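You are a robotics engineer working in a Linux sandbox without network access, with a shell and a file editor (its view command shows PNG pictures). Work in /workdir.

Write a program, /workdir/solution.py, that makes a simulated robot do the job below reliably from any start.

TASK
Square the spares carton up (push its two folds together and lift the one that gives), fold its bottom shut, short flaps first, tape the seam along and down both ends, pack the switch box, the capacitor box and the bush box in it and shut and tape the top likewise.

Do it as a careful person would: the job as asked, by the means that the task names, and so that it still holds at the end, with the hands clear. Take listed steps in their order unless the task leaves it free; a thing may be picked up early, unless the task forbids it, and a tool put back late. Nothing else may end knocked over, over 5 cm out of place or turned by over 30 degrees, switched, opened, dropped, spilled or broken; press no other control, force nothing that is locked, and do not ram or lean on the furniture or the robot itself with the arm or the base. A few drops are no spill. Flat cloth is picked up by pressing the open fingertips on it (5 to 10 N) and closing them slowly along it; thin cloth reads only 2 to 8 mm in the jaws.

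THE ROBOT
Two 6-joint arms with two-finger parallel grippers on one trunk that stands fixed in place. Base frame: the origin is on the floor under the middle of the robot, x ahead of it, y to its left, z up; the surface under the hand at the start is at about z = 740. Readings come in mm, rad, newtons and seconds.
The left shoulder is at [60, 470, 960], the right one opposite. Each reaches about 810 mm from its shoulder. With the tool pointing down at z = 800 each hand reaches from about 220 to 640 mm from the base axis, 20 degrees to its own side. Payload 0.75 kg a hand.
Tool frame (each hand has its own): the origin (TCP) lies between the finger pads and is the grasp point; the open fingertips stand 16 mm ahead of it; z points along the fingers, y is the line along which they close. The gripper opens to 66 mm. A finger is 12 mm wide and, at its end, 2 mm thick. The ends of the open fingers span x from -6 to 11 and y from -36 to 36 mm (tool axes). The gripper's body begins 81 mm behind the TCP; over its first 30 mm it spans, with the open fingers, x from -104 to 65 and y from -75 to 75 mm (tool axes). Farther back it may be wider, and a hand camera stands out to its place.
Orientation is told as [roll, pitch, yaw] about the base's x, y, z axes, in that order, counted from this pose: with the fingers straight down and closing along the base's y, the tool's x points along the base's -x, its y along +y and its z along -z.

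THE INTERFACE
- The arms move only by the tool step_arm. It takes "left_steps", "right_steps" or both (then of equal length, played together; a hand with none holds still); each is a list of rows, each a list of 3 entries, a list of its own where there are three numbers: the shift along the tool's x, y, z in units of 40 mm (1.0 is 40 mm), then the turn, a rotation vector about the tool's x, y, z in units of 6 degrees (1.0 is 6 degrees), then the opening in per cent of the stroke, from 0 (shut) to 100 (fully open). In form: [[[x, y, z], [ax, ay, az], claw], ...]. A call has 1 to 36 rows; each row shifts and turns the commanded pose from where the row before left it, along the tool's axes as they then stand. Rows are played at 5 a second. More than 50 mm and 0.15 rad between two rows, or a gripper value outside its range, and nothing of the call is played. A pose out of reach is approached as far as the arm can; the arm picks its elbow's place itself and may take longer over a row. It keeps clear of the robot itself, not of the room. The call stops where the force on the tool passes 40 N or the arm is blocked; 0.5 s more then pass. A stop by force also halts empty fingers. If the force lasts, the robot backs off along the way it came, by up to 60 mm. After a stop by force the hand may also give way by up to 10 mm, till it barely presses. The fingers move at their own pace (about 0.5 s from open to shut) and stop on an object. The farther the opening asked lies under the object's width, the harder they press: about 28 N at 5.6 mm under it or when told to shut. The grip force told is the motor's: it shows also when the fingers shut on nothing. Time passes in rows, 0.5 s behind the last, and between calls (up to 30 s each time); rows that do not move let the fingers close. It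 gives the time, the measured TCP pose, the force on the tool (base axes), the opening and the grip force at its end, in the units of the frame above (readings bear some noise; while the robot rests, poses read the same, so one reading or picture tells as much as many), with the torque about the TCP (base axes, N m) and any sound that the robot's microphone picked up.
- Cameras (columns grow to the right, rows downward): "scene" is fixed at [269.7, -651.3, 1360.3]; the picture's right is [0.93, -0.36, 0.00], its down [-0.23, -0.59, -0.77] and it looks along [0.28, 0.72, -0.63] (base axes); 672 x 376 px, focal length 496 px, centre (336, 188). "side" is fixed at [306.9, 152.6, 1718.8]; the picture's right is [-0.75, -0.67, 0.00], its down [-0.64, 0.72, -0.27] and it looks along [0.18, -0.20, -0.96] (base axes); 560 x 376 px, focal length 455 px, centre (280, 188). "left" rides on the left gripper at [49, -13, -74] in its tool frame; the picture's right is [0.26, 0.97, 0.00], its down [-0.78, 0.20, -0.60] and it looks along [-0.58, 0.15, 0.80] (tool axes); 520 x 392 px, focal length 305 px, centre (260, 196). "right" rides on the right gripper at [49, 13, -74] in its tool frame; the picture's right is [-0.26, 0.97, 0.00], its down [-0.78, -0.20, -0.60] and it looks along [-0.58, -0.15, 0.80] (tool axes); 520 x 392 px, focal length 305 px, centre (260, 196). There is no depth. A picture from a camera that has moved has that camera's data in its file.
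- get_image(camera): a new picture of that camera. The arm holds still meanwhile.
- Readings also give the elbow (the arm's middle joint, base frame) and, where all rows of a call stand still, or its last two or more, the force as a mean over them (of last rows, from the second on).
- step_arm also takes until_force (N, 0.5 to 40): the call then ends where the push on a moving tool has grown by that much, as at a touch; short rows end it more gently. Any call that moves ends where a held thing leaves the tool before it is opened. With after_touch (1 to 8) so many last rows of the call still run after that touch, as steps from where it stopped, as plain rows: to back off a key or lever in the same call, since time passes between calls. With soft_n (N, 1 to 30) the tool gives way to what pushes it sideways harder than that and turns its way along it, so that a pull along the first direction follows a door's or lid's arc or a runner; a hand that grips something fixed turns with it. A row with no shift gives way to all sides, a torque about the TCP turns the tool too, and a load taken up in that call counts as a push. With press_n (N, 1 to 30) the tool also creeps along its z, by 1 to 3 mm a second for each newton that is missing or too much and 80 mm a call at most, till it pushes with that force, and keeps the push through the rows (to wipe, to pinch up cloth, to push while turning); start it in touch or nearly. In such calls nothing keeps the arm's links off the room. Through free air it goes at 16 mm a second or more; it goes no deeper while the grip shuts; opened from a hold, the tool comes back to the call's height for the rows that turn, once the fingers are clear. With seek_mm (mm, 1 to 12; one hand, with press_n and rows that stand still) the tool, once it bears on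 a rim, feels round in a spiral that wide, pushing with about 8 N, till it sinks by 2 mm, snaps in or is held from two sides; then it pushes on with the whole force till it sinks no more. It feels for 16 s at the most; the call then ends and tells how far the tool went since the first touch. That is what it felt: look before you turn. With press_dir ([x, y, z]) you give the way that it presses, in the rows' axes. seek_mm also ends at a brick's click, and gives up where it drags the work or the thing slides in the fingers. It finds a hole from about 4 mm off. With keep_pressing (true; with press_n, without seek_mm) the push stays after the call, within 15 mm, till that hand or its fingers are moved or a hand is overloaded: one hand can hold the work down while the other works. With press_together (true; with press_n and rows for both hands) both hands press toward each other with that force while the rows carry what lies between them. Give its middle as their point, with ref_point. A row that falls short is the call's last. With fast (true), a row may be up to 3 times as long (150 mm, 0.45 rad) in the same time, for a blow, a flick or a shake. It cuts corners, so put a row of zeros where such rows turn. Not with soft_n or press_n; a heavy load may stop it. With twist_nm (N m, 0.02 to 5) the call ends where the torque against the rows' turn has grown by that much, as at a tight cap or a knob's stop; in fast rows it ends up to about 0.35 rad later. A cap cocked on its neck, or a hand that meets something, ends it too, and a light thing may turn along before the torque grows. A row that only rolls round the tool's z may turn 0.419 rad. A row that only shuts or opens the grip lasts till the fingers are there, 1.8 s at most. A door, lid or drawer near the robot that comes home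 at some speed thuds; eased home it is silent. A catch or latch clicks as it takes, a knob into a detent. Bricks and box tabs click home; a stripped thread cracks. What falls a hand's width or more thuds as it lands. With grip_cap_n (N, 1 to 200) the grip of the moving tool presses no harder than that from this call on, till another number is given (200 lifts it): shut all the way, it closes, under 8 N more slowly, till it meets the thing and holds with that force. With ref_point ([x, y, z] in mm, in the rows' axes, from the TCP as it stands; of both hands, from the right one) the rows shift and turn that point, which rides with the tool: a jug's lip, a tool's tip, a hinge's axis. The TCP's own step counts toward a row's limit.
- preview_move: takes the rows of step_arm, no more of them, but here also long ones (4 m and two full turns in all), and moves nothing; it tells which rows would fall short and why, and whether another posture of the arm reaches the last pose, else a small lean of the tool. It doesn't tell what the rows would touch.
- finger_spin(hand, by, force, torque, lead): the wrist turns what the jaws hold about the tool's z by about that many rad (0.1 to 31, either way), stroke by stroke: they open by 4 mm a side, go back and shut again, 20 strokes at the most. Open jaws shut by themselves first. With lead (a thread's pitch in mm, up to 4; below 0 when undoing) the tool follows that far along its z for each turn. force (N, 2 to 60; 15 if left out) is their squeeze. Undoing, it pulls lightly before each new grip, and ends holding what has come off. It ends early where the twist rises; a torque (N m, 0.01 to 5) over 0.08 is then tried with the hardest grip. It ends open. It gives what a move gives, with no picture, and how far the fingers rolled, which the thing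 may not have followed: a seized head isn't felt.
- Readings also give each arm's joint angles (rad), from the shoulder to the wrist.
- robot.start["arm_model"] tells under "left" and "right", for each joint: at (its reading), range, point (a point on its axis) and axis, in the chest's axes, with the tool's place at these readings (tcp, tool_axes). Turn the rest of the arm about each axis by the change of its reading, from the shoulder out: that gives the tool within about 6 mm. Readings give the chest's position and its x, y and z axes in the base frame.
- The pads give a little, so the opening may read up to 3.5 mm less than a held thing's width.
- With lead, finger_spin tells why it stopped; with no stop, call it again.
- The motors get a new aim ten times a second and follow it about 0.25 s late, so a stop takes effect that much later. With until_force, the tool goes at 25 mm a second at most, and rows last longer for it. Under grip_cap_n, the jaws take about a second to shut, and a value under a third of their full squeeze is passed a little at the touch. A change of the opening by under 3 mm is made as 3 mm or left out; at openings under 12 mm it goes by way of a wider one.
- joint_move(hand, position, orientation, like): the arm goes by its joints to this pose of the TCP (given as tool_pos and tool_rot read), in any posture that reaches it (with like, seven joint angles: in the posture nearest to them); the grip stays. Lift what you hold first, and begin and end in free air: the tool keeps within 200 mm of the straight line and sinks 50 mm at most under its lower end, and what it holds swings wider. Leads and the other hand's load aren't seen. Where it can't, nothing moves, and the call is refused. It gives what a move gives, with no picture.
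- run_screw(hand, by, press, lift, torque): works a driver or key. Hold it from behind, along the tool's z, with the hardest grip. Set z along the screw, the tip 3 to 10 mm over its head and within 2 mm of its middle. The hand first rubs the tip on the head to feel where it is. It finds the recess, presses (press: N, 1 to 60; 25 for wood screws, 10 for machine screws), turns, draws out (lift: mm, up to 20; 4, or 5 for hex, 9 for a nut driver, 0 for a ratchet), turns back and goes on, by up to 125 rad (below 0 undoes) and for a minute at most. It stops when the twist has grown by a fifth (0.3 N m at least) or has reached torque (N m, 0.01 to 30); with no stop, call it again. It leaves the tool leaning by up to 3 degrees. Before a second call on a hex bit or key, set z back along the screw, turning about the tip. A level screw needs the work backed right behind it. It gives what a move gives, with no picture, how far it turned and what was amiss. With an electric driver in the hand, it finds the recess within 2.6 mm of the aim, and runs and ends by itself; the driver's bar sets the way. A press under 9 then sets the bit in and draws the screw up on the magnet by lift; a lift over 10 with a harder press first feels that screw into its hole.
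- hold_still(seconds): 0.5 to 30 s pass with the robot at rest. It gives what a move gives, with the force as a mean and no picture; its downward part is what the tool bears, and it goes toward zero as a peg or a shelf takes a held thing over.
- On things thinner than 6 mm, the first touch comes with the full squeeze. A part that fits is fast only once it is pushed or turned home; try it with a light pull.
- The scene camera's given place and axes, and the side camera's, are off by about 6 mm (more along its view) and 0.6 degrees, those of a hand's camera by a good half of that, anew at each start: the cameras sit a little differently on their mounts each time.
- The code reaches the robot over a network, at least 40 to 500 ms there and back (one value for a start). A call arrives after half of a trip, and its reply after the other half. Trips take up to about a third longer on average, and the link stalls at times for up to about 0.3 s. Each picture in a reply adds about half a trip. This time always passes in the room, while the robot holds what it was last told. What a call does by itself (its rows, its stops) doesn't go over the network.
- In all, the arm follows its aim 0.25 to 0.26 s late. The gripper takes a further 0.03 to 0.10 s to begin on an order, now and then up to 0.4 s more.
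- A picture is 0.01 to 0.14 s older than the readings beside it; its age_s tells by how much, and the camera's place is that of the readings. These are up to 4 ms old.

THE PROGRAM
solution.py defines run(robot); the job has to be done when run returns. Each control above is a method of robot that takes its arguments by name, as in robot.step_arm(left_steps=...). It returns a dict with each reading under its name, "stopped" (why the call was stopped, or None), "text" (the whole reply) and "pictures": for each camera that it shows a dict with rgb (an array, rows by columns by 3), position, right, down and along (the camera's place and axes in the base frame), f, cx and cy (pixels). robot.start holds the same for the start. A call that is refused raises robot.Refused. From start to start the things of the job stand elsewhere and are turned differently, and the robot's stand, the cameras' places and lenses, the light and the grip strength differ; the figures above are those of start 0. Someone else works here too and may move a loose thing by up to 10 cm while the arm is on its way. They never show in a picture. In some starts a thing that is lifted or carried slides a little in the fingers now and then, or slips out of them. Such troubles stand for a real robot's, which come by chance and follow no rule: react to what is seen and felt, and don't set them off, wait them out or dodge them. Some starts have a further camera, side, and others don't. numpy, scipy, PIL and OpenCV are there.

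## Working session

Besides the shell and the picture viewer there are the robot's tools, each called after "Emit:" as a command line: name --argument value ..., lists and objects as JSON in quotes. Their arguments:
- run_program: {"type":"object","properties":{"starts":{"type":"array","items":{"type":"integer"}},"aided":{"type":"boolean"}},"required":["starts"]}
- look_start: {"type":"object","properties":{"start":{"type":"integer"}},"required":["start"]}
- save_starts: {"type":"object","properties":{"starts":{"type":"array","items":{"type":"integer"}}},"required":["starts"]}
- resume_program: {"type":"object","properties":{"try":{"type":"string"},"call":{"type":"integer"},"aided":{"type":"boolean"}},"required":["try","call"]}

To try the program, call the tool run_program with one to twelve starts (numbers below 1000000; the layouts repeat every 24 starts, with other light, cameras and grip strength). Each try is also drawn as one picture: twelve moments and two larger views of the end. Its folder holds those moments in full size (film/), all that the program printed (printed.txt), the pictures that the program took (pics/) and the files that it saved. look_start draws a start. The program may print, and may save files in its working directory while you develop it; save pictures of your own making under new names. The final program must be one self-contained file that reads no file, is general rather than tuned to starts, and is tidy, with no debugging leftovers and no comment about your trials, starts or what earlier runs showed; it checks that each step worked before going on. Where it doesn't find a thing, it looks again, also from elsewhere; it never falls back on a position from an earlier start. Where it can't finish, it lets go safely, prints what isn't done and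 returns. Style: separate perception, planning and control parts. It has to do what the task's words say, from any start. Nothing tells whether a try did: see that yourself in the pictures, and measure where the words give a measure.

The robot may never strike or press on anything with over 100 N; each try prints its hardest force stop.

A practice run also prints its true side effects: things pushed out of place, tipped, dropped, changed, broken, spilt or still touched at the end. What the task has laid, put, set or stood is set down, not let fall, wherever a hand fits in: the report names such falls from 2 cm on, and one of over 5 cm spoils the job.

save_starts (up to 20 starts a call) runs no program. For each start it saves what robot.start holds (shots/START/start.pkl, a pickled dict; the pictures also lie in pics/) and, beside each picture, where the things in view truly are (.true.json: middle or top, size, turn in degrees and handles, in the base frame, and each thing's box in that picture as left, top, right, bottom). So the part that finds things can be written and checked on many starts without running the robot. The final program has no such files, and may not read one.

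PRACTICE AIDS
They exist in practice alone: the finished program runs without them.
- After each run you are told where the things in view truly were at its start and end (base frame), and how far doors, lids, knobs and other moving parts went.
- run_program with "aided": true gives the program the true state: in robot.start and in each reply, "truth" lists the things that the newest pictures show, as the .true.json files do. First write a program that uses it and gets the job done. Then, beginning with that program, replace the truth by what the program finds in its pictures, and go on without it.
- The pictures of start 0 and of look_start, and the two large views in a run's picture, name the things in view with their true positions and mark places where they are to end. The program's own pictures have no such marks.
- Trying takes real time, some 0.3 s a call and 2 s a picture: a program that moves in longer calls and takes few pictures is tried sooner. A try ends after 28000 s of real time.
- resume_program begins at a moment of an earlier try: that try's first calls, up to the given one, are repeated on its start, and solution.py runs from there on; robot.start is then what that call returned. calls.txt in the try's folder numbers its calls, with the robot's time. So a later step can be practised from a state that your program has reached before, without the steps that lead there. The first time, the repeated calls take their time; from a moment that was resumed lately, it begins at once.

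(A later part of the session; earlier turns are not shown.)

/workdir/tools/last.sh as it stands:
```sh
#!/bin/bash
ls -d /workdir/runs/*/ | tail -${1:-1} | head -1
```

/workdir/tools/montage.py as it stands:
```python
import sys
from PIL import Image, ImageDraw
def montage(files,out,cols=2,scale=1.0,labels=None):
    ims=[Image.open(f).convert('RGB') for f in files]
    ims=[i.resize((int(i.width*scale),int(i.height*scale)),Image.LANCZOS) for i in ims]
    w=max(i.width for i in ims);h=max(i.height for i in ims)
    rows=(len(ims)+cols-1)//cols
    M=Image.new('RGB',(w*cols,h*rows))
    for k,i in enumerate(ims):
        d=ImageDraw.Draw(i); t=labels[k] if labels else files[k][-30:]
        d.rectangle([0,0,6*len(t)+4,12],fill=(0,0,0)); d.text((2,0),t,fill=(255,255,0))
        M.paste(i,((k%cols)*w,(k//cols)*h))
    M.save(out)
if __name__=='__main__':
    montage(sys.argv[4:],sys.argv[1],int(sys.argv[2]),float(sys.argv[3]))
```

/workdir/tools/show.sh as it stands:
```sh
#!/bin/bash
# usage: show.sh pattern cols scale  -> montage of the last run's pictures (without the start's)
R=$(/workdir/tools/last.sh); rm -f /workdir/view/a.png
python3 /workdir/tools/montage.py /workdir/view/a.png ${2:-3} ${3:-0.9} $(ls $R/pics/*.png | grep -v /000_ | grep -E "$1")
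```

```bash
cd /workdir; cat solution.py; echo ------; cat dev/flaps.py; echo -----
```

```text
import sys; sys.path.insert(0,'/workdir/dev')
from flaps import *
def run(robot):
    b=resume(robot,'024_start22',82)
    preclose(b,frame(b)); frame(b)
------
from lib2 import *
H=(('left',1),('right',-1))
def frame(b,see=True):
    c,C=look(b)[:2] if see else box(b); u=unit(C[:,0]*A(1,1,0)); return A(c[0],c[1],c[2]+48),u,np.cross(u,Z)
PSI={1:0,-1:0}
def hand(u,s,t): return axes(-s*u*sd(t)-Z*cd(t),x=rot(Z,PSI[s])@(-s*u))
def longp(fr,s,a,r=60,F=0,du=5,t=18,claw=0,side=0,down=0):
    """F>0 pushes inward, F<0 outward"""
    top,u,v=fr; n=-s*v*cd(a)-Z*sd(a); p=top+s*v*(73.5-r*sd(a))+Z*r*cd(a)+s*du*u-np.sign(F)*3*n
    f=n*F; f=f+(f@v)*u*du/(73.5-r*sd(a))*(a<40)*0.7
    return at(p+side*v,hand(u,s,t),claw=claw,F=f-down*Z)
def shortp(fr,s,a,r=54,F=0):
    top,u,v=fr; hinge=top-4*Z+s*u*108.5; n=-s*u*cd(a)-Z*sd(a)
    return at(hinge-s*u*r*sd(a)+Z*r*cd(a)-5*n,hand(u,s,20 if a<80 else 14),claw=0,F=n*F)
def both(b,W,i0=0,i1=None,**k): return b.mv(**{h:W[h][i0:i1] for h in W},**k)
def skew(fr,s,a,r=54,F=0,vt=28):
    top,u,v=fr; hinge=top-4*Z+s*u*108.5; n=-s*u*cd(a)-Z*sd(a)
    R=axes(-Z-s*u*np.tan(np.radians(15))+v*np.tan(np.radians(20)),x=-s*u*cd(50)-v*sd(50))
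    return at(hinge-s*u*r*sd(a)+Z*r*cd(a)-4*n+vt*v,R,claw=0,F=n*F)
from geo import att
def tipat(p,R,w,side,F=(0,0,0)):
    """tip of the finger on the given side (a direction) at p, jaws w mm open"""
    sg=np.sign(R[:,1]@side); return (p-R@A(1,sg*(w/2+1),16),R,w/0.66,F)
def onshort(fr,s,a,r,vt,F=0):
    top,u,v=fr; n=-s*u*cd(a)-Z*sd(a); return top-4*Z+s*u*(108.5-r*sd(a))+Z*r*cd(a)-4*n+vt*v,n*F
def onlong(fr,s,a,r,du,F=0):
    top,u,v=fr; n=-s*v*cd(a)-Z*sd(a); return top+s*v*(73.5-r*sd(a))+Z*r*cd(a)+du*u-2*n,n*F
def preclose(b,fr):
    top,u,v=fr; W={'left':[],'right':[]}
    RR=att(u,v,-15,0,-31); RL=att(u,v,18,-8,200)
    for a,r,F in [(-15,112,0),(-25,62,0),(0,56,2)]+[(a,52,4) for a in range(15,91,15)]+[(94,50,5)]:
        p,f=onshort(fr,-1,a,r,38,F); W['right'].append(tipat(p,RR,64,-v,f))
        p,f=onshort(fr,1,a,r,20,F); W['left'].append(at(p,RL,claw=0,F=f))
    b.swing(**W); both(b,W,1,2); both(b,W,2,mm=10,hold=1); b.pic('scene','side')
    S=[]
    for k in (0.33,0.66,1):
        p,f=onshort(fr,-1,92,50,38-12*k,5); S.append(tipat(p,att(u,v,-15-25*k,-27*k,-31),64-18*k,-v,f-3*k*v))
    b.mv(right=S,mm=10,deg=4,hold=1); b.pic('scene')
    S=[]
    for a,r,k in ((45,42,1),(50,60,0.8),(65,60,0.5),(80,60,0.2),(92,58,0)):
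        p,f=onlong(fr,1,a,r,-30,2+a/20); S.append(tipat(p,att(u,v,-15-25*k,10-37*k,-31),46,v,f))
    b.mv(right=S[:2],mm=10,deg=4,hold=1)
    p,f=onshort(fr,1,30,110,0); b.mv(left=at(p,RL,claw=0),hold=1)
    b.mv(right=S[2:],mm=10,deg=4,hold=1); b.pic('scene')
    p,f=onlong(fr,1,92,52,-30,8); b.mv(right=tipat(p,S[-1][1],0,v,f),hold=3)
    S=[at(*onlong(fr,-1,a,r,45)[:1],RL,claw=0,F=onlong(fr,-1,a,r,45,F)[1]) for a,r,F in [(-5,112,0),(-15,105,0),(-22,64,0),(0,62,2)]+[(a,60,3+a/25) for a in range(15,91,15)]+[(92,58,8)]]
    b.mv(left=S[:3]); b.mv(left=S[3:],mm=10,hold=1); b.pic('scene')
    b.mv(**{h:(b.pose(h)[0]+80*Z,b.want[h][1]) for h,s in H},mm=15,hold=1)
def preclose(b,fr):
    top,u,v=fr; W={'left':[],'right':[]}
    RR=att(u,v,-36,0,0); RL=att(u,v,36,0,180)
    for a,r,F in [(-15,105,0),(-28,58,0),(0,50,2),(20,48,3),(40,46,4),(60,42,5),(80,36,7),(100,32,9),(115,30,11)]:
        p,f=onshort(fr,-1,a,r,42,F); W['right'].append(tipat(p,RR,60,-v,f))
        p,f=onshort(fr,1,a,r,-15,F); W['left'].append(at(p,RL,claw=0,F=f))
    b.swing(**W); both(b,W,1,2); both(b,W,2,mm=10,hold=1); b.pic('scene')
    p,f=onshort(fr,-1,115,30,42,11)
    S=[tipat(p,att(u,v,-36+11*k,-40*k,-50*k),60-15*k,-v,f+v*k) for k in (0.25,0.5,0.75,1)]
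    b.mv(right=S,mm=10,deg=4,hold=1); b.pic('scene')
    R=S[-1][1]; tb=S[-1][0]+R@A(1,np.sign(R[:,1]@v)*23.5,16)-top; print('Q tipB',tb@u,tb@v,tb[2])
    S=[]
    for a,r,k in ((45,58,1),(55,60,0.8),(68,60,0.5),(80,60,0.2),(92,58,0)):
        p,f=onlong(fr,1,a,r,-50,1+a/20); S.append(tipat(p,att(u,v,-25,8-48*k,-50*k),45,v,f))
    b.mv(right=S[:2],mm=10,deg=4,hold=1)
    b.mv(right=S[2:],mm=10,deg=4,hold=1); b.pic('scene')
    p,f=onshort(fr,1,60,100,-15); b.mv(left=at(p,RL,claw=0),hold=1)
    p,f=onlong(fr,1,92,48,-50,10); b.mv(right=tipat(p,S[-1][1],0,v,f),hold=3)
    RL=att(u,v,25,0,180)
    S=[at(onlong(fr,-1,a,r,25)[0],RL,claw=0,F=onlong(fr,-1,a,r,25,F)[1]) for a,r,F in [(10,112,0),(-15,105,0),(-22,64,0),(0,62,2)]+[(a,60,2+a/25) for a in range(15,91,15)]+[(92,58,8)]]
    b.mv(left=S[:3]); b.mv(left=S[3:],mm=10,hold=1); b.pic('scene')
    b.mv(**{h:(b.pose(h)[0]+80*Z,b.want[h][1]) for h,s in H},mm=15,hold=1)
-----
```

```bash
cd /workdir; cat dev/lib.py; echo ------; cat dev/lib2.py
```

```text
import re, numpy as np, json, time, os, pickle
from scipy.spatial.transform import Rotation as Rot
np.set_printoptions(precision=1,suppress=True,linewidth=200)
R0=np.diag([-1.,1.,-1.])
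A=lambda *v: np.array(v,float)
def unit(v): v=np.asarray(v,float); return v/np.linalg.norm(v)
def rpy2R(r): return Rot.from_euler('xyz',r).as_matrix()@R0
def rot(axis,deg): return Rot.from_rotvec(unit(axis)*np.radians(deg)).as_matrix()
X,Y,Z=np.eye(3)
def axes(z,y=None,x=None):
    z=unit(z)
    if y is not None:
        y=unit(y-z*(z@y)); x=np.cross(y,z)
    else:
        x=unit(x-z*(z@x)); y=np.cross(z,x)
    return np.column_stack([x,y,z])
def rv(R): return Rot.from_matrix(R).as_rotvec()
def Rv(v): return Rot.from_rotvec(v).as_matrix()

# closed-form arm kinematics
L1=np.hypot(298.8,65.3); L2=300.0; L3=199.8
LIM=np.array([[-3.054,3.054],[-1.815,1.2217],[0.035,3.107],[-3.054,3.054],[-1.8326,2.199],[-3.054,3.054]])
class Kin:
    def __init__(s,model,chest=(0,0,960)):
        k=[0,1,3,4,5,6]
        s.at=np.array(model['at'])[k]; s.pt=np.array(model['point'])[k]+np.array(chest); s.ax=np.array([unit(a) for a in np.array(model['axis'])[k]])
        s.tcp=np.array(model['tcp'])+np.array(chest); s.R=Rot.from_matrix(np.array(model['tool_axes']).T).as_matrix()
    def fk(s,q,full=False):
        R=np.eye(3);t=np.zeros(3);P=[];Ax=[]
        for i in range(6):
            P.append(R@s.pt[i]+t);Ax.append(R@s.ax[i])
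            Ri=Rv(s.ax[i]*(q[i]-s.at[i])); t=t+R@(s.pt[i]-Ri@s.pt[i]); R=R@Ri
        p=R@s.tcp+t
        if full: return p,R@s.R,np.array(P),np.array(Ax)
        return p,R@s.R
    def jac(s,q):
        p,R,P,Ax=s.fk(q,True)
        return p,R,np.vstack([np.cross(Ax,p-P).T,Ax.T*200])
    def ik(s,p,R,q0,it=60):
        q=np.array(q0,float)
        for i in range(it):
            p1,R1,J=s.jac(q); e=np.r_[p-p1,200*rv(R@R1.T)]
            if np.linalg.norm(e)<0.05: break
            d=np.linalg.solve(J.T@J+25*np.eye(6),J.T@e); d*=min(1,0.3/np.abs(d).max())
            q=np.clip(q+d,LIM[:,0],LIM[:,1])
        return q,np.linalg.norm(e)

class Bot:
    def __init__(s,robot,state=None):
        s.robot=robot; s.r=robot.start; s.n=0
        s.cmd={h:s.pose(h) for h in ('left','right')}
        s.want=dict(s.cmd)
        s.cmd={h:(s.pose(h)[0]-deflection(h,s.q(h))[:3],R0.copy()) for h in s.cmd}
        s.claw={h:min(100,s.r[h+'_opening']/0.66) for h in ('left','right')}
        s.truth={}
        if state:
            d=pickle.load(open(state,'rb')); s.cmd,s.claw,s.n=d['cmd'],d['claw'],d['n']; s.truth=d.get('truth',{})
        s.note(s.r)
    def note(s,r):
        for t in r.get('truth',[]) or []: s.truth[t['name'].replace('spares carton ','')]=t
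        os.makedirs('st',exist_ok=True)
        pickle.dump(dict(cmd=s.cmd,claw=s.claw,n=s.n,truth=s.truth,r={k:v for k,v in r.items() if k!='pictures'}),open(f'st/{s.n}.pkl','wb'))
    def pose(s,h): return np.array(s.r[h+'_tool_pos']),rpy2R(s.r[h+'_tool_rot'])
    def q(s,h): return np.array(s.r[h+'_joint angles'])[[0,1,3,4,5,6]]
    def call(s,name,**kw):
        r=getattr(s.robot,name)(**kw); s.n+=1
        if 'left_tool_pos' in r: s.r=r
        s.last=r
        return r
    def pic(s,*cams):
        for c in cams:
            r=s.call('get_image',camera=c); s.note(r)
        return r['pictures'][c]
    def go(s,left=None,right=None,mm=25,deg=6,quiet=False,hold=0,**kw):
        """left/right: list of (p,R[,claw]) waypoints, equal length."""
        W={h:(w if isinstance(w,list) else [w]) for h,w in (('left',left),('right',right)) if w is not None}
        n=max(len(w) for w in W.values())
        for h in W: W[h]=W[h]+[W[h][-1]]*(n-len(W[h]))
        cur={h:(*s.cmd[h],s.claw[h]) for h in W}; seq={h:[] for h in W}
        for i in range(n):
            nx={}
            for h in W:
                w=W[h][i]
                nx[h]=(cur[h][0] if w[0] is None else np.array(w[0],float),cur[h][1] if w[1] is None else w[1],w[2] if len(w)>2 else cur[h][2])
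            k=int(max(1,*[np.ceil(max(np.linalg.norm(nx[h][0]-cur[h][0])/mm,np.degrees(np.linalg.norm(rv(cur[h][1].T@nx[h][1])))/deg)-1e-6) for h in W]))
            for h in W:
                a,b=cur[h],nx[h]; v=rv(a[1].T@b[1])
                for j in range(1,k+1): seq[h].append((a[0]+(b[0]-a[0])*j/k,a[1]@Rv(v*j/k),b[2]))
            cur=nx
        for h in W: seq[h]+=[seq[h][-1]]*hold
        N=len(seq[h])
        for i0 in range(0,N,36):
            args={}
            for h in W:
                p,R=s.cmd[h]; rows=[]
                for p1,R1,c in seq[h][i0:i0+36]:
                    rows.append([(R.T@(p1-p)/40).tolist(),(np.degrees(rv(R.T@R1))/6).tolist(),float(c)]); p,R=p1,R1
                args[h+'_steps']=rows; s.cmd[h]=(p,R); s.claw[h]=c
            r=s.call('step_arm',**args,**kw)
            m=re.search(r'out of reach[^\n]*?row (\d+)[^\n]*',r.get('text',''))
            if m:
                print('   SHORT',m.group(0),'of',len(rows))
                for h in W: s.cmd[h]=seq[h][i0+int(m.group(1))-1][:2]
                s.note(r); s.show(W); raise SystemExit
            if r['stopped']:
                print('   STOPPED',r['stopped'])
                for h in W: s.cmd[h]=s.pose(h)
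            s.note(r)
            if r['stopped']: break
        if not quiet: s.show(W)
        return r
    def show(s,hs):
        t=f"#{s.n} t={s.r['t']}"
        for h in hs:
            p,R=s.pose(h)
            t+=f" | {h[0]} {p} err {p-s.cmd[h][0]} {np.degrees(rv(R@s.cmd[h][1].T))} F {np.array(s.r[h+'_contact_force'])} op {s.r[h+'_opening']}"
        print(t)
    def carton(s):
        T=s.truth; c=T.get('spares carton',{})
        f=lambda e:' '.join(f"{T[k]['now']:.0f}" if (k:=f'{w} {e} flap') in T else '-' for w in ('front','back','left','right'))
        print('     carton',c.get('centre'),c.get('yaw'),c.get('tilt'),'walls',[T[k]['now'] if k in T else None for k in ('left wall','right wall','back wall')],'bot(f,b,l,r)',f('bottom'),'top',f('top'))
sd=lambda a:np.sin(np.radians(a)); cd=lambda a:np.cos(np.radians(a))
import builtins
def print(*a):
    with open('log.txt','a') as f: builtins.print(*a,file=f)
def at(p,R,off=(0,0,16),claw=None):
    q=np.array(p,float)-R@np.array(off,float)
    return (q,R) if claw is None else (q,R,claw)
KP=np.array([85,254,259,51,330,50.]); MASS=np.array([0.387,0.01,0.27,0.75])
MODEL=pickle.load(open('/workdir/shots/22/start.pkl','rb'))['arm_model']
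KIN={h:Kin(MODEL[h]) for h in MODEL}
def deflection(h,q,F=(0,0,0)):
    """measured minus commanded pose while the hand pushes with F"""
    p,R,P,Ax=KIN[h].fk(q,True); J=np.vstack([np.cross(Ax,p-P).T,Ax.T])
    def g(c,upto): return np.cross(Ax,c-P)@(-Z)/100*(np.arange(6)<upto)
    tau=MASS[0]*g(p-100*R[:,2],6)+MASS[2]*g(P[4],3)+MASS[3]*g(P[2],2)-J[:3].T@np.array(F,float)/1000
    return J@(tau/KP)
def mv(b,left=None,right=None,**kw):
    """waypoints (p,R[,claw[,F]]) are where the tool is wanted"""
    W={}
    for h,ws in (('left',left),('right',right)):
        if ws is None: continue
        q=b.q(h); W[h]=[]; c=b.claw[h]
        for w in (ws if isinstance(ws,list) else [ws]):
            q,e=KIN[h].ik(w[0],w[1],q)
            if e>3: print('   UNREACH',h,w[0],round(e),q)
            d=deflection(h,q,w[3] if len(w)>3 else (0,0,0))
            c=c if len(w)<3 or w[2] is None else w[2]
            W[h].append((w[0]-d[:3],Rv(-d[3:])@w[1],c)); b.want[h]=(w[0],w[1])
    return b.go(**W,**kw)
Bot.mv=mv
def at(p,R,off=(0,0,16),claw=None,F=(0,0,0)): return (np.array(p,float)-R@np.array(off,float),R,claw,F)
def brief(s,hs):
    t=f"#{s.n}"
    for h in hs:
        p,R=s.pose(h)
        t+=f" |{h[0]} {p.round().astype(int)} e{(p-s.want[h][0]).round().astype(int)} F{np.array(s.r[h+'_contact_force']).round().astype(int)}"
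    T=s.truth; c=T.get('spares carton',{})
    f=lambda e:' '.join(f"{T[k]['now']:.0f}" if (k:=f'{w} {e} flap') in T else '-' for w in ('front','back','left','right'))
    w=[180-T[k]['now'] if k=='back wall' else T[k]['now'] for k in ('left wall','right wall','back wall') if k in T and any(x['name'].endswith(k) for x in s.last['truth'])]
    print(t,f"|| {[int(v) for v in c.get('centre',[])]} y{c.get('yaw',0):.0f} t{c.get('tilt')} w{w[0] if w else -1:.1f} B[{f('bottom')}] T[{f('top')}]")
Bot.show=brief
from scipy.optimize import least_squares
def gun_pose(t,G0):
    """roller centre and axes of the gun from a truth entry; G0 is a rough guess"""
    c=np.array(t['centre']); d=np.array(t['handles'][0])-c
    def f(v):
        G=Rv(v)@G0
        return np.r_[G@A(-93,-17,0.3)-d,1.5*(np.degrees(np.arccos(np.clip(G[2,2],-1,1)))-t['tilt'])*(t['tilt']>5),3*v]
    G=Rv(least_squares(f,np.zeros(3)+1e-3).x)@G0
    return c+G@A(141,-50.5,0),G
def gun(b,G0,say=True):
    t=[x for x in b.last.get('truth',[]) if x['name']=='red tape gun']
    if not t: print('     gun unseen'); return None
    o,G=gun_pose(t[0],G0); p,R=b.pose('right')
    if say: print('     gun o',o,'dG',np.degrees(rv(G0.T@G)),'tcp in gun',G.T@(p-o),'toolz',100*G.T@R[:,2],'tooly',100*G.T@R[:,1],'op',b.r['right_opening'],'T',np.array(b.r['right_wrist_torque'])*100,'snd',b.r.get('sound'))
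    return o,G
------
from lib import *
import lib
from kin import ARM,margin,LIM
from collections import namedtuple
def deflection(h,q,F=(0,0,0)):
    p,R,P,Ax=ARM[h].chain(q); J=np.vstack([np.cross(Ax,p-P).T,Ax.T])
    def g(c,upto): return np.cross(Ax,c-P)@(-Z)/100*(np.arange(6)<upto)
    tau=MASS[0]*g(p-100*R[:,2],6)+MASS[2]*g(P[4],3)+MASS[3]*g(P[2],2)-J[:3].T@np.array(F,float)/1000
    return J@(tau/KP)
def mv(b,left=None,right=None,**kw):
    W={}
    for h,ws in (('left',left),('right',right)):
        if ws is None: continue
        q=b.q(h); W[h]=[]; c=b.claw[h]
        for w in (ws if isinstance(ws,list) else [ws]):
            q,room=ARM[h].ik(w[0],w[1],q)
            if room<3 or margin(q)<0.03: print('   UNREACH',h,w[0],round(room),q)
            d=deflection(h,q,w[3] if len(w)>3 else (0,0,0))
            c=c if len(w)<3 or w[2] is None else w[2]
            W[h].append((w[0]-d[:3],Rv(-d[3:])@w[1],c)); b.want[h]=(w[0],w[1])
    return b.go(**W,**kw)
def travel(b,left=None,right=None,near={},**kw):
    """through joint space to each pose"""
    W={h:(w if isinstance(w,list) else [w]) for h,w in (('left',left),('right',right)) if w is not None}
    n=max(len(w) for w in W.values()); q={h:b.q(h) for h in W}; out={h:[] for h in W}
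    for i in range(n):
        ws={h:W[h][min(i,len(W[h])-1)] for h in W}
        q1={h:ARM[h].ik(w[0],w[1],near.get(h))[0] for h,w in ws.items()}
        k=max(1,int(np.ceil(max(max(np.abs(q1[h]-q[h]).max()/0.13,np.linalg.norm(ARM[h].fk(q1[h])[0]-ARM[h].fk(q[h])[0])/35) for h in W))))
        for h in W: out[h]+=[(*ARM[h].fk(q[h]+(q1[h]-q[h])*j/k),ws[h][2] if len(ws[h])>2 else None) for j in range(1,k+1)]
        q=q1
    r=mv(b,**out,mm=48,deg=8.4,**kw)
    for h in W:
        if np.abs(b.q(h)-q[h]).max()>0.3: print('   BRANCH',h,b.q(h),q[h])
    return r
Bot.mv=mv; Bot.travel=travel
def resume(robot,run,n):
    b=Bot(robot,f'/workdir/runs/{run}/st/{n}.pkl'); b.want=dict(b.cmd); return b
def box(b):
    """centre of the wall box and its axes u (to the left wall), v (front to back wall), w (to the top) from the truth"""
    T=b.truth; fresh={x['name'].replace('spares carton ','') for x in b.last.get('truth',[])}
    pts={'spares carton':(0,-73.5,0)}
    for e,s in (('top',1),('bottom',-1)):
        pts[f'front {e} flap']=(0,-73.5,48*s); pts[f'back {e} flap']=(0,73.5,48*s); pts[f'left {e} flap']=(108.5,0,44*s); pts[f'right {e} flap']=(-108.5,0,44*s)
    pts.update({'left wall':(108.5,0,0),'right wall':(-108.5,0,0),'back wall':(0,73.5,0)})
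    P=np.array([pts[k] for k in pts if k in fresh],float); Q=np.array([T[k]['pivot' if 'flap' in k else 'centre'] for k in pts if k in fresh])
    R=Rot.align_vectors(Q-Q.mean(0),P-P.mean(0))[0].as_matrix()
    return Q.mean(0)-R@P.mean(0),R
def path(L): return {h:[x[h] for x in L] for h in L[0]}
def squeeze(c,u,a,gap,F=0,t=55,claw=80):
    g=rot(u,a)@Z
    return {h:at(c+s*u*(112+gap),axes(-s*u*sd(t)-g*cd(t),x=-g),claw=claw,F=-s*u*F) for h,s in (('left',1),('right',-1))}
def carry(b,c0,yaw0,a0,c1,yaw1,a1,top,t=55,F=7):
    U=lambda y:rot(Z,y)@Y
    b.travel(**squeeze(c0+60*Z,U(yaw0),a0,40,t=t))
    b.mv(**path([squeeze(c0,U(yaw0),a0,25,t=t),squeeze(c0,U(yaw0),a0,0,F,t)]),mm=12,hold=1)
    up=lambda c:A(c[0],c[1],top)
    L=[squeeze(up(c0)*(1-k)+k*up(c1),U(yaw0+(yaw1-yaw0)*k),a0+(a1-a0)*k,0,F,t) for k in np.linspace(0,1,7)]
    b.mv(**path(L),mm=18,deg=5)
    b.mv(**squeeze(c1,U(yaw1),a1,0,F,t),mm=8,hold=1); print('Q',b.q('left'),b.q('right'))
    b.mv(**path([squeeze(c1,U(yaw1),a1,25,t=t),squeeze(c1+40*Z,U(yaw1),a1,35,t=t)]),mm=12)
def look(b):
    b.pic('side','scene'); c,C=box(b); yaw=np.degrees(np.arctan2(-C[0,0],C[1,0])); print('   box',c,'yaw',round(yaw,1),'w',C[:,2]*100); return c,C,yaw
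def pinch(c,C,claw,back=0,lean=30,dv=-10):
    """both hands on the short bottom flaps; C = (u,v,w)"""
    u,v,w=C.T; z=w*cd(lean)-v*sd(lean)
    return {h:(c+s*u*108.5-w*95+v*dv-z*back,axes(z,y=u),claw) for h,s in (('left',1),('right',-1))}
def track(h,poses,q):
    """joint angles along a path of poses, and its least margin"""
    m=9; Q=[]
    for i,w in enumerate(poses):
        a=poses[max(0,i-1)]
        for k in (0.25,0.5,0.75,1):
            qs,room=ARM[h].iks(a[0]+(w[0]-a[0])*k,a[1]@Rv(rv(a[1].T@w[1])*k))
            q1=qs[0 if q[4]>0 else 1]
            if np.abs(q1-q).max()>3: m=-1
            q=q1; m=min(m,margin(q),abs(q[4])-0.15,room/50)
        Q.append(q)
    return Q,m
def jump(b,h,poses):
    """joint move to the first pose, in the posture that suits the whole path"""
    poses=poses if isinstance(poses,list) else [poses]; p,R=poses[0][:2]
    opts=[(q,track(h,poses,q)[1]) for q in ARM[h].iks(p,R)[0]]
    q,m=max(opts,key=lambda o:min(o[1],0.15)-0.01*np.abs(o[0]-b.q(h)).sum())
    d=deflection(h,q); p1,R1=p-d[:3],Rv(-d[3:])@R
    t=b.r['t']
    r=b.call('joint_move',hand=h,position=p1.tolist(),orientation=Rot.from_matrix(R1@R0).as_euler('xyz').tolist(),like=np.insert(q,2,0).tolist())
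    b.cmd[h]=(p1,R1); b.want[h]=(p,R); b.note(r); print('Q jump',h,q,'margin',round(m,2),'took',round(r['t']-t,1),r['stopped']); b.show([h])
Bot.jump=jump
def pinch(c,C,claw,back=0,lean=30,dv=-10,dw=95):
    u,v,w=C.T; z=w*cd(lean)-v*sd(lean)
    return {h:(c+s*u*108.5-w*dw+v*dv-z*back,axes(z,y=u),claw) for h,s in (('left',1),('right',-1))}
def last_pose(run,n):
    while 'left_tool_pos' not in (r:=pickle.load(open(f'/workdir/runs/{run}/st/{n}.pkl','rb'))['r']): n-=1
    return r
def resume(robot,run,n):
    class Wrap:
        start={**last_pose(run,n),**{k:v for k,v in robot.start.items() if k!='pictures'}}
        def __getattr__(s,k): return getattr(robot,k)
    b=Bot(Wrap(),f'/workdir/runs/{run}/st/{n}.pkl'); b.want=dict(b.cmd); b.last=b.r; return b
def swing(b,**P):
    """own joint-space move to the first pose of each path, in the branch that suits the path"""
    q0={};q1={}
    for h,poses in P.items():
        poses=poses if isinstance(poses,list) else [poses]; p,R=poses[0][:2]
        opts=[(q,track(h,poses,q)[1]) for q in ARM[h].iks(p,R)[0]]
        q,m=max(opts,key=lambda o:min(o[1],0.15)-0.01*np.abs(o[0]-b.q(h)).sum())
        d=deflection(h,q); q1[h]=ARM[h].ik(p-d[:3],Rv(-d[3:])@R,q)[0]; q0[h]=ARM[h].ik(*b.cmd[h],b.q(h))[0]; b.want[h]=(p,R)
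        print('Q swing',h,q0[h],q1[h],'margin',round(m,2))
    k=int(np.ceil(max(max(np.abs(q1[h]-q0[h]).max(),np.abs((q1[h]-q0[h])[[3,5]].sum()))/0.11 for h in P)))
    W={h:[(*ARM[h].fk(q0[h]+(q1[h]-q0[h])*j/k),b.claw[h]) for j in range(1,k+1)] for h in P}
    b.go(**W,mm=48,deg=8.4,hold=1)
    for h in P:
        if np.abs(b.q(h)-q1[h]).max()>0.3: print('   BRANCH',h,b.q(h),q1[h])
Bot.swing=swing
```

Emit:
resume_program --try "024_start22" --call 82 --aided true

```text
start 22: the program ran to its end; ended at 274 s after 19 calls; force stops 0; side effects: spares carton back bottom is still touched; spares carton left bottom is still touched; spares carton front bottom is still touched; picture: runs/032_start22/film.png
truly, at the start (base frame, mm): spares carton middle [452.0, 30.0, 742.0], turned -90.0 degrees; switch box middle [537.0, 285.0, 762.0], turned -87.0 degrees; spares carton inside top [410.0, 30.0, 818.0], turned -90.0 degrees; capacitor box middle [367.0, 285.0, 761.0], turned -93.0 degrees; bush box middle [452.0, 285.0, 759.0], turned -90.0 degrees; spares tray middle [452.0, 285.0, 746.0], turned -90.0 degrees; spares carton back bottom flap middle [366.0, -120.0, 751.0], turned to 0.0 degrees (shut 90.0, open 0.0); spares carton front bottom flap middle [366.0, 30.0, 742.0], turned to 0.0 degrees (shut 90.0, open 0.0); spares carton left bottom flap middle [370.0, 65.0, 748.0], turned to 0.0 degrees (shut 90.0, open 0.0); spares carton back wall middle [452.0, -120.0, 751.0], turned to 178.0 degrees (shut 90.0, open 0.0); spares carton left wall middle [452.0, 65.0, 748.0], turned to 2.0 degrees (shut 90.0, open 0.0); spares carton back top flap middle [539.0, -120.0, 751.0], turned to 0.0 degrees (shut 90.0, open 0.0); spares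 carton front top flap middle [539.0, 30.0, 742.0], turned to 0.0 degrees (shut 90.0, open 0.0); spares carton left top flap middle [535.0, 65.0, 748.0], turned to 0.0 degrees (shut 90.0, open 0.0); leaflet middle [742.0, -45.0, 873.0], turned -90.0 degrees; red tape gun middle [472.0, -375.0, 769.0], turned 0.0 degrees
truly, at the end (base frame, mm): spares carton middle [297.0, 7.0, 935.0], turned -166.0 degrees; switch box middle [537.0, 285.0, 762.0], turned -87.0 degrees; spares carton inside top [314.0, -77.0, 954.0], turned -166.0 degrees; capacitor box middle [367.0, 285.0, 761.0], turned -93.0 degrees; bush box middle [452.0, 285.0, 759.0], turned -90.0 degrees; spares carton back bottom flap middle [419.0, -93.0, 1007.0], turned to 5.0 degrees (shut 90.0, open 0.0); spares carton back wall middle [429.0, -69.0, 925.0], turned to 45.4 degrees (shut 90.0, open 0.0); spares carton left bottom flap middle [461.0, -28.0, 1029.0], turned to -1.7 degrees (shut 90.0, open 0.0); spares carton left wall middle [469.0, -4.0, 951.0], turned to 134.6 degrees (shut 90.0, open 0.0); spares carton front bottom flap middle [288.0, -20.0, 1017.0], turned to -1.1 degrees (shut 90.0, open 0.0); spares carton back top flap middle [437.0, -41.0, 844.0], turned to 3.0 degrees (shut 90.0, open 0.0); spares carton right bottom flap middle [250.0, -83.0, 988.0], turned to 3.9 degrees (shut 90.0, open 0.0); spares carton left top flap middle [478.0, 23.0, 874.0], turned to -1.3 degrees (shut 90.0, open 0.0); spares carton right wall middle [257.0, -59.0, 909.0], turned to 134.6 degrees (shut 90.0, open 0.0); spares carton front top flap middle [306.0, 33.0, 854.0], turned to 1.3 degrees (shut 90.0, open 0.0); spares carton right top flap middle [266.0, -33.0, 831.0], turned to 0.8 degrees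 (shut 90.0, open 0.0)
truly, parts that move: spares carton back bottom flap turns from 90 (shut) to 0 (open) degrees: 0 at the start, -0.9 to 9.7 on the way, 5 at the end; spares carton front bottom flap turns from 90 (shut) to 0 (open) degrees: 0 at the start, -14.7 to 1.2 on the way, -1.1 at the end; spares carton left bottom flap turns from 90 (shut) to 0 (open) degrees: 0 at the start, -4.9 to 2.6 on the way, -1.7 at the end; spares carton back wall turns from 90 (shut) to 0 (open) degrees: 178 at the start, 45 to 178 on the way, 45.4 at the end; spares carton left wall turns from 90 (shut) to 0 (open) degrees: 2 at the start, 2 to 135 on the way, 134.6 at the end; spares carton back top flap turns from 90 (shut) to 0 (open) degrees: 0 at the start, 0 to 15.8 on the way, 3 at the end; spares carton front top flap turns from 90 (shut) to 0 (open) degrees: 0 at the start, -3.2 to 2.9 on the way, 1.3 at the end; spares carton left top flap turns from 90 (shut) to 0 (open) degrees: 0 at the start, -9.2 to 0 on the way, -1.3 at the end
```

```bash
cd /workdir; cat $(tools/last.sh)/log.txt; tools/show.sh scene 3 0.9
```

```text
   box [380.1 -26.  864. ] yaw -1.3 w [   0.    0. -100.]
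Q swing left [0.9 0.5 0.9 0.  1.8 0.9] [0.6 0.1 1.7 0.6 1.  2. ] margin 0.59
Q swing right [0.8 0.4 1.1 0.  1.7 0.8] [0.4 0.2 1.5 0.6 1.2 1.8] margin 0.73
#85 |l [ 369  121 1018] e[ 1 -2 -4] F[ 3 -2  0] |r [ 451 -174 1015] e[ 1  3 -6] F[ 4  2 -1] || [303, -26, 864] y-92 t90 w91.7 B[1 0 1 1] T[3 0 -0 0]
#86 |l [370 122 977] e[ 1 -1  6] F[0 0 2] |r [ 450 -174  976] e[0 3 6] F[0 0 0] || [303, -26, 864] y-92 t90 w91.7 B[1 0 1 1] T[3 0 -0 0]
#87 |l [370  63 920] e[ 2 -1  8] F[-3 -1 15] |r [ 456 -131  899] e[  5 -14 -12] F[1 0 0] || [338, -62, 864] y-106 t90 w134.8 B[-1 -1 2 1] T[1 6 -2 -0]
#89 |r [ 452 -129  926] e[ 29 -29  -1] F[10 -2 11] || [325, -57, 864] y-112 t90 w135.0 B[-15 -1 2 21] T[3 2 -1 -0]
Q tipB -52.81306234691623 64.49393764080669 18.321755180959713
#91 |r [375 -95 932] e[ -8   0 -15] F[-1 -1 -2] || [283, -4, 869] y-146 t85 w135.0 B[-6 2 -0 10] T[2 2 -1 -0]
#92 |r [372 -89 922] e[-1 -5 -8] F[-3 -5  0] || [273, 10, 864] y-154 t89 w135.0 B[-3 2 0 6] T[3 1 -1 -0]
#94 |l [390  39 958] e[ 24  31 -16] F[-4 20 -7] || [284, 7, 888] y-166 t99 w135.0 B[-3 6 -2 6] T[3 1 -1 -0]
#95 |r [ 420 -112  909] e[ 15 -27 -17] F[ -1 -14  -1] || [283, -25, 891] y-149 t107 w135.0 B[-3 6 -2 6] T[3 1 -1 -0]
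#96 |l [284   6 998] e[ 3 -3 13] F[ 1 -1  7] || [228, -51, 878] y-121 t107 w135.0 B[-3 -0 3 6] T[-3 1 -1 7]
#97 |l [400  26 951] e[34 19 24] F[ 2 15 24] || [285, -7, 878] y-165 t102 w135.0 B[0 10 -5 2] T[-2 16 -9 5]
#99 |l [ 398   28 1029] e[-2  2 -2] F[-4  6 -3] |r [ 418 -109  974] e[  0  -1 -12] F[ 1 -1 -2] || [297, 7, 935] y-166 t106 w134.6 B[-1 5 -2 4] T[1 3 -1 1]
   box [363.  -31.2 930. ] yaw -62.1 w [ 10.5  31.3 -94.4]
```

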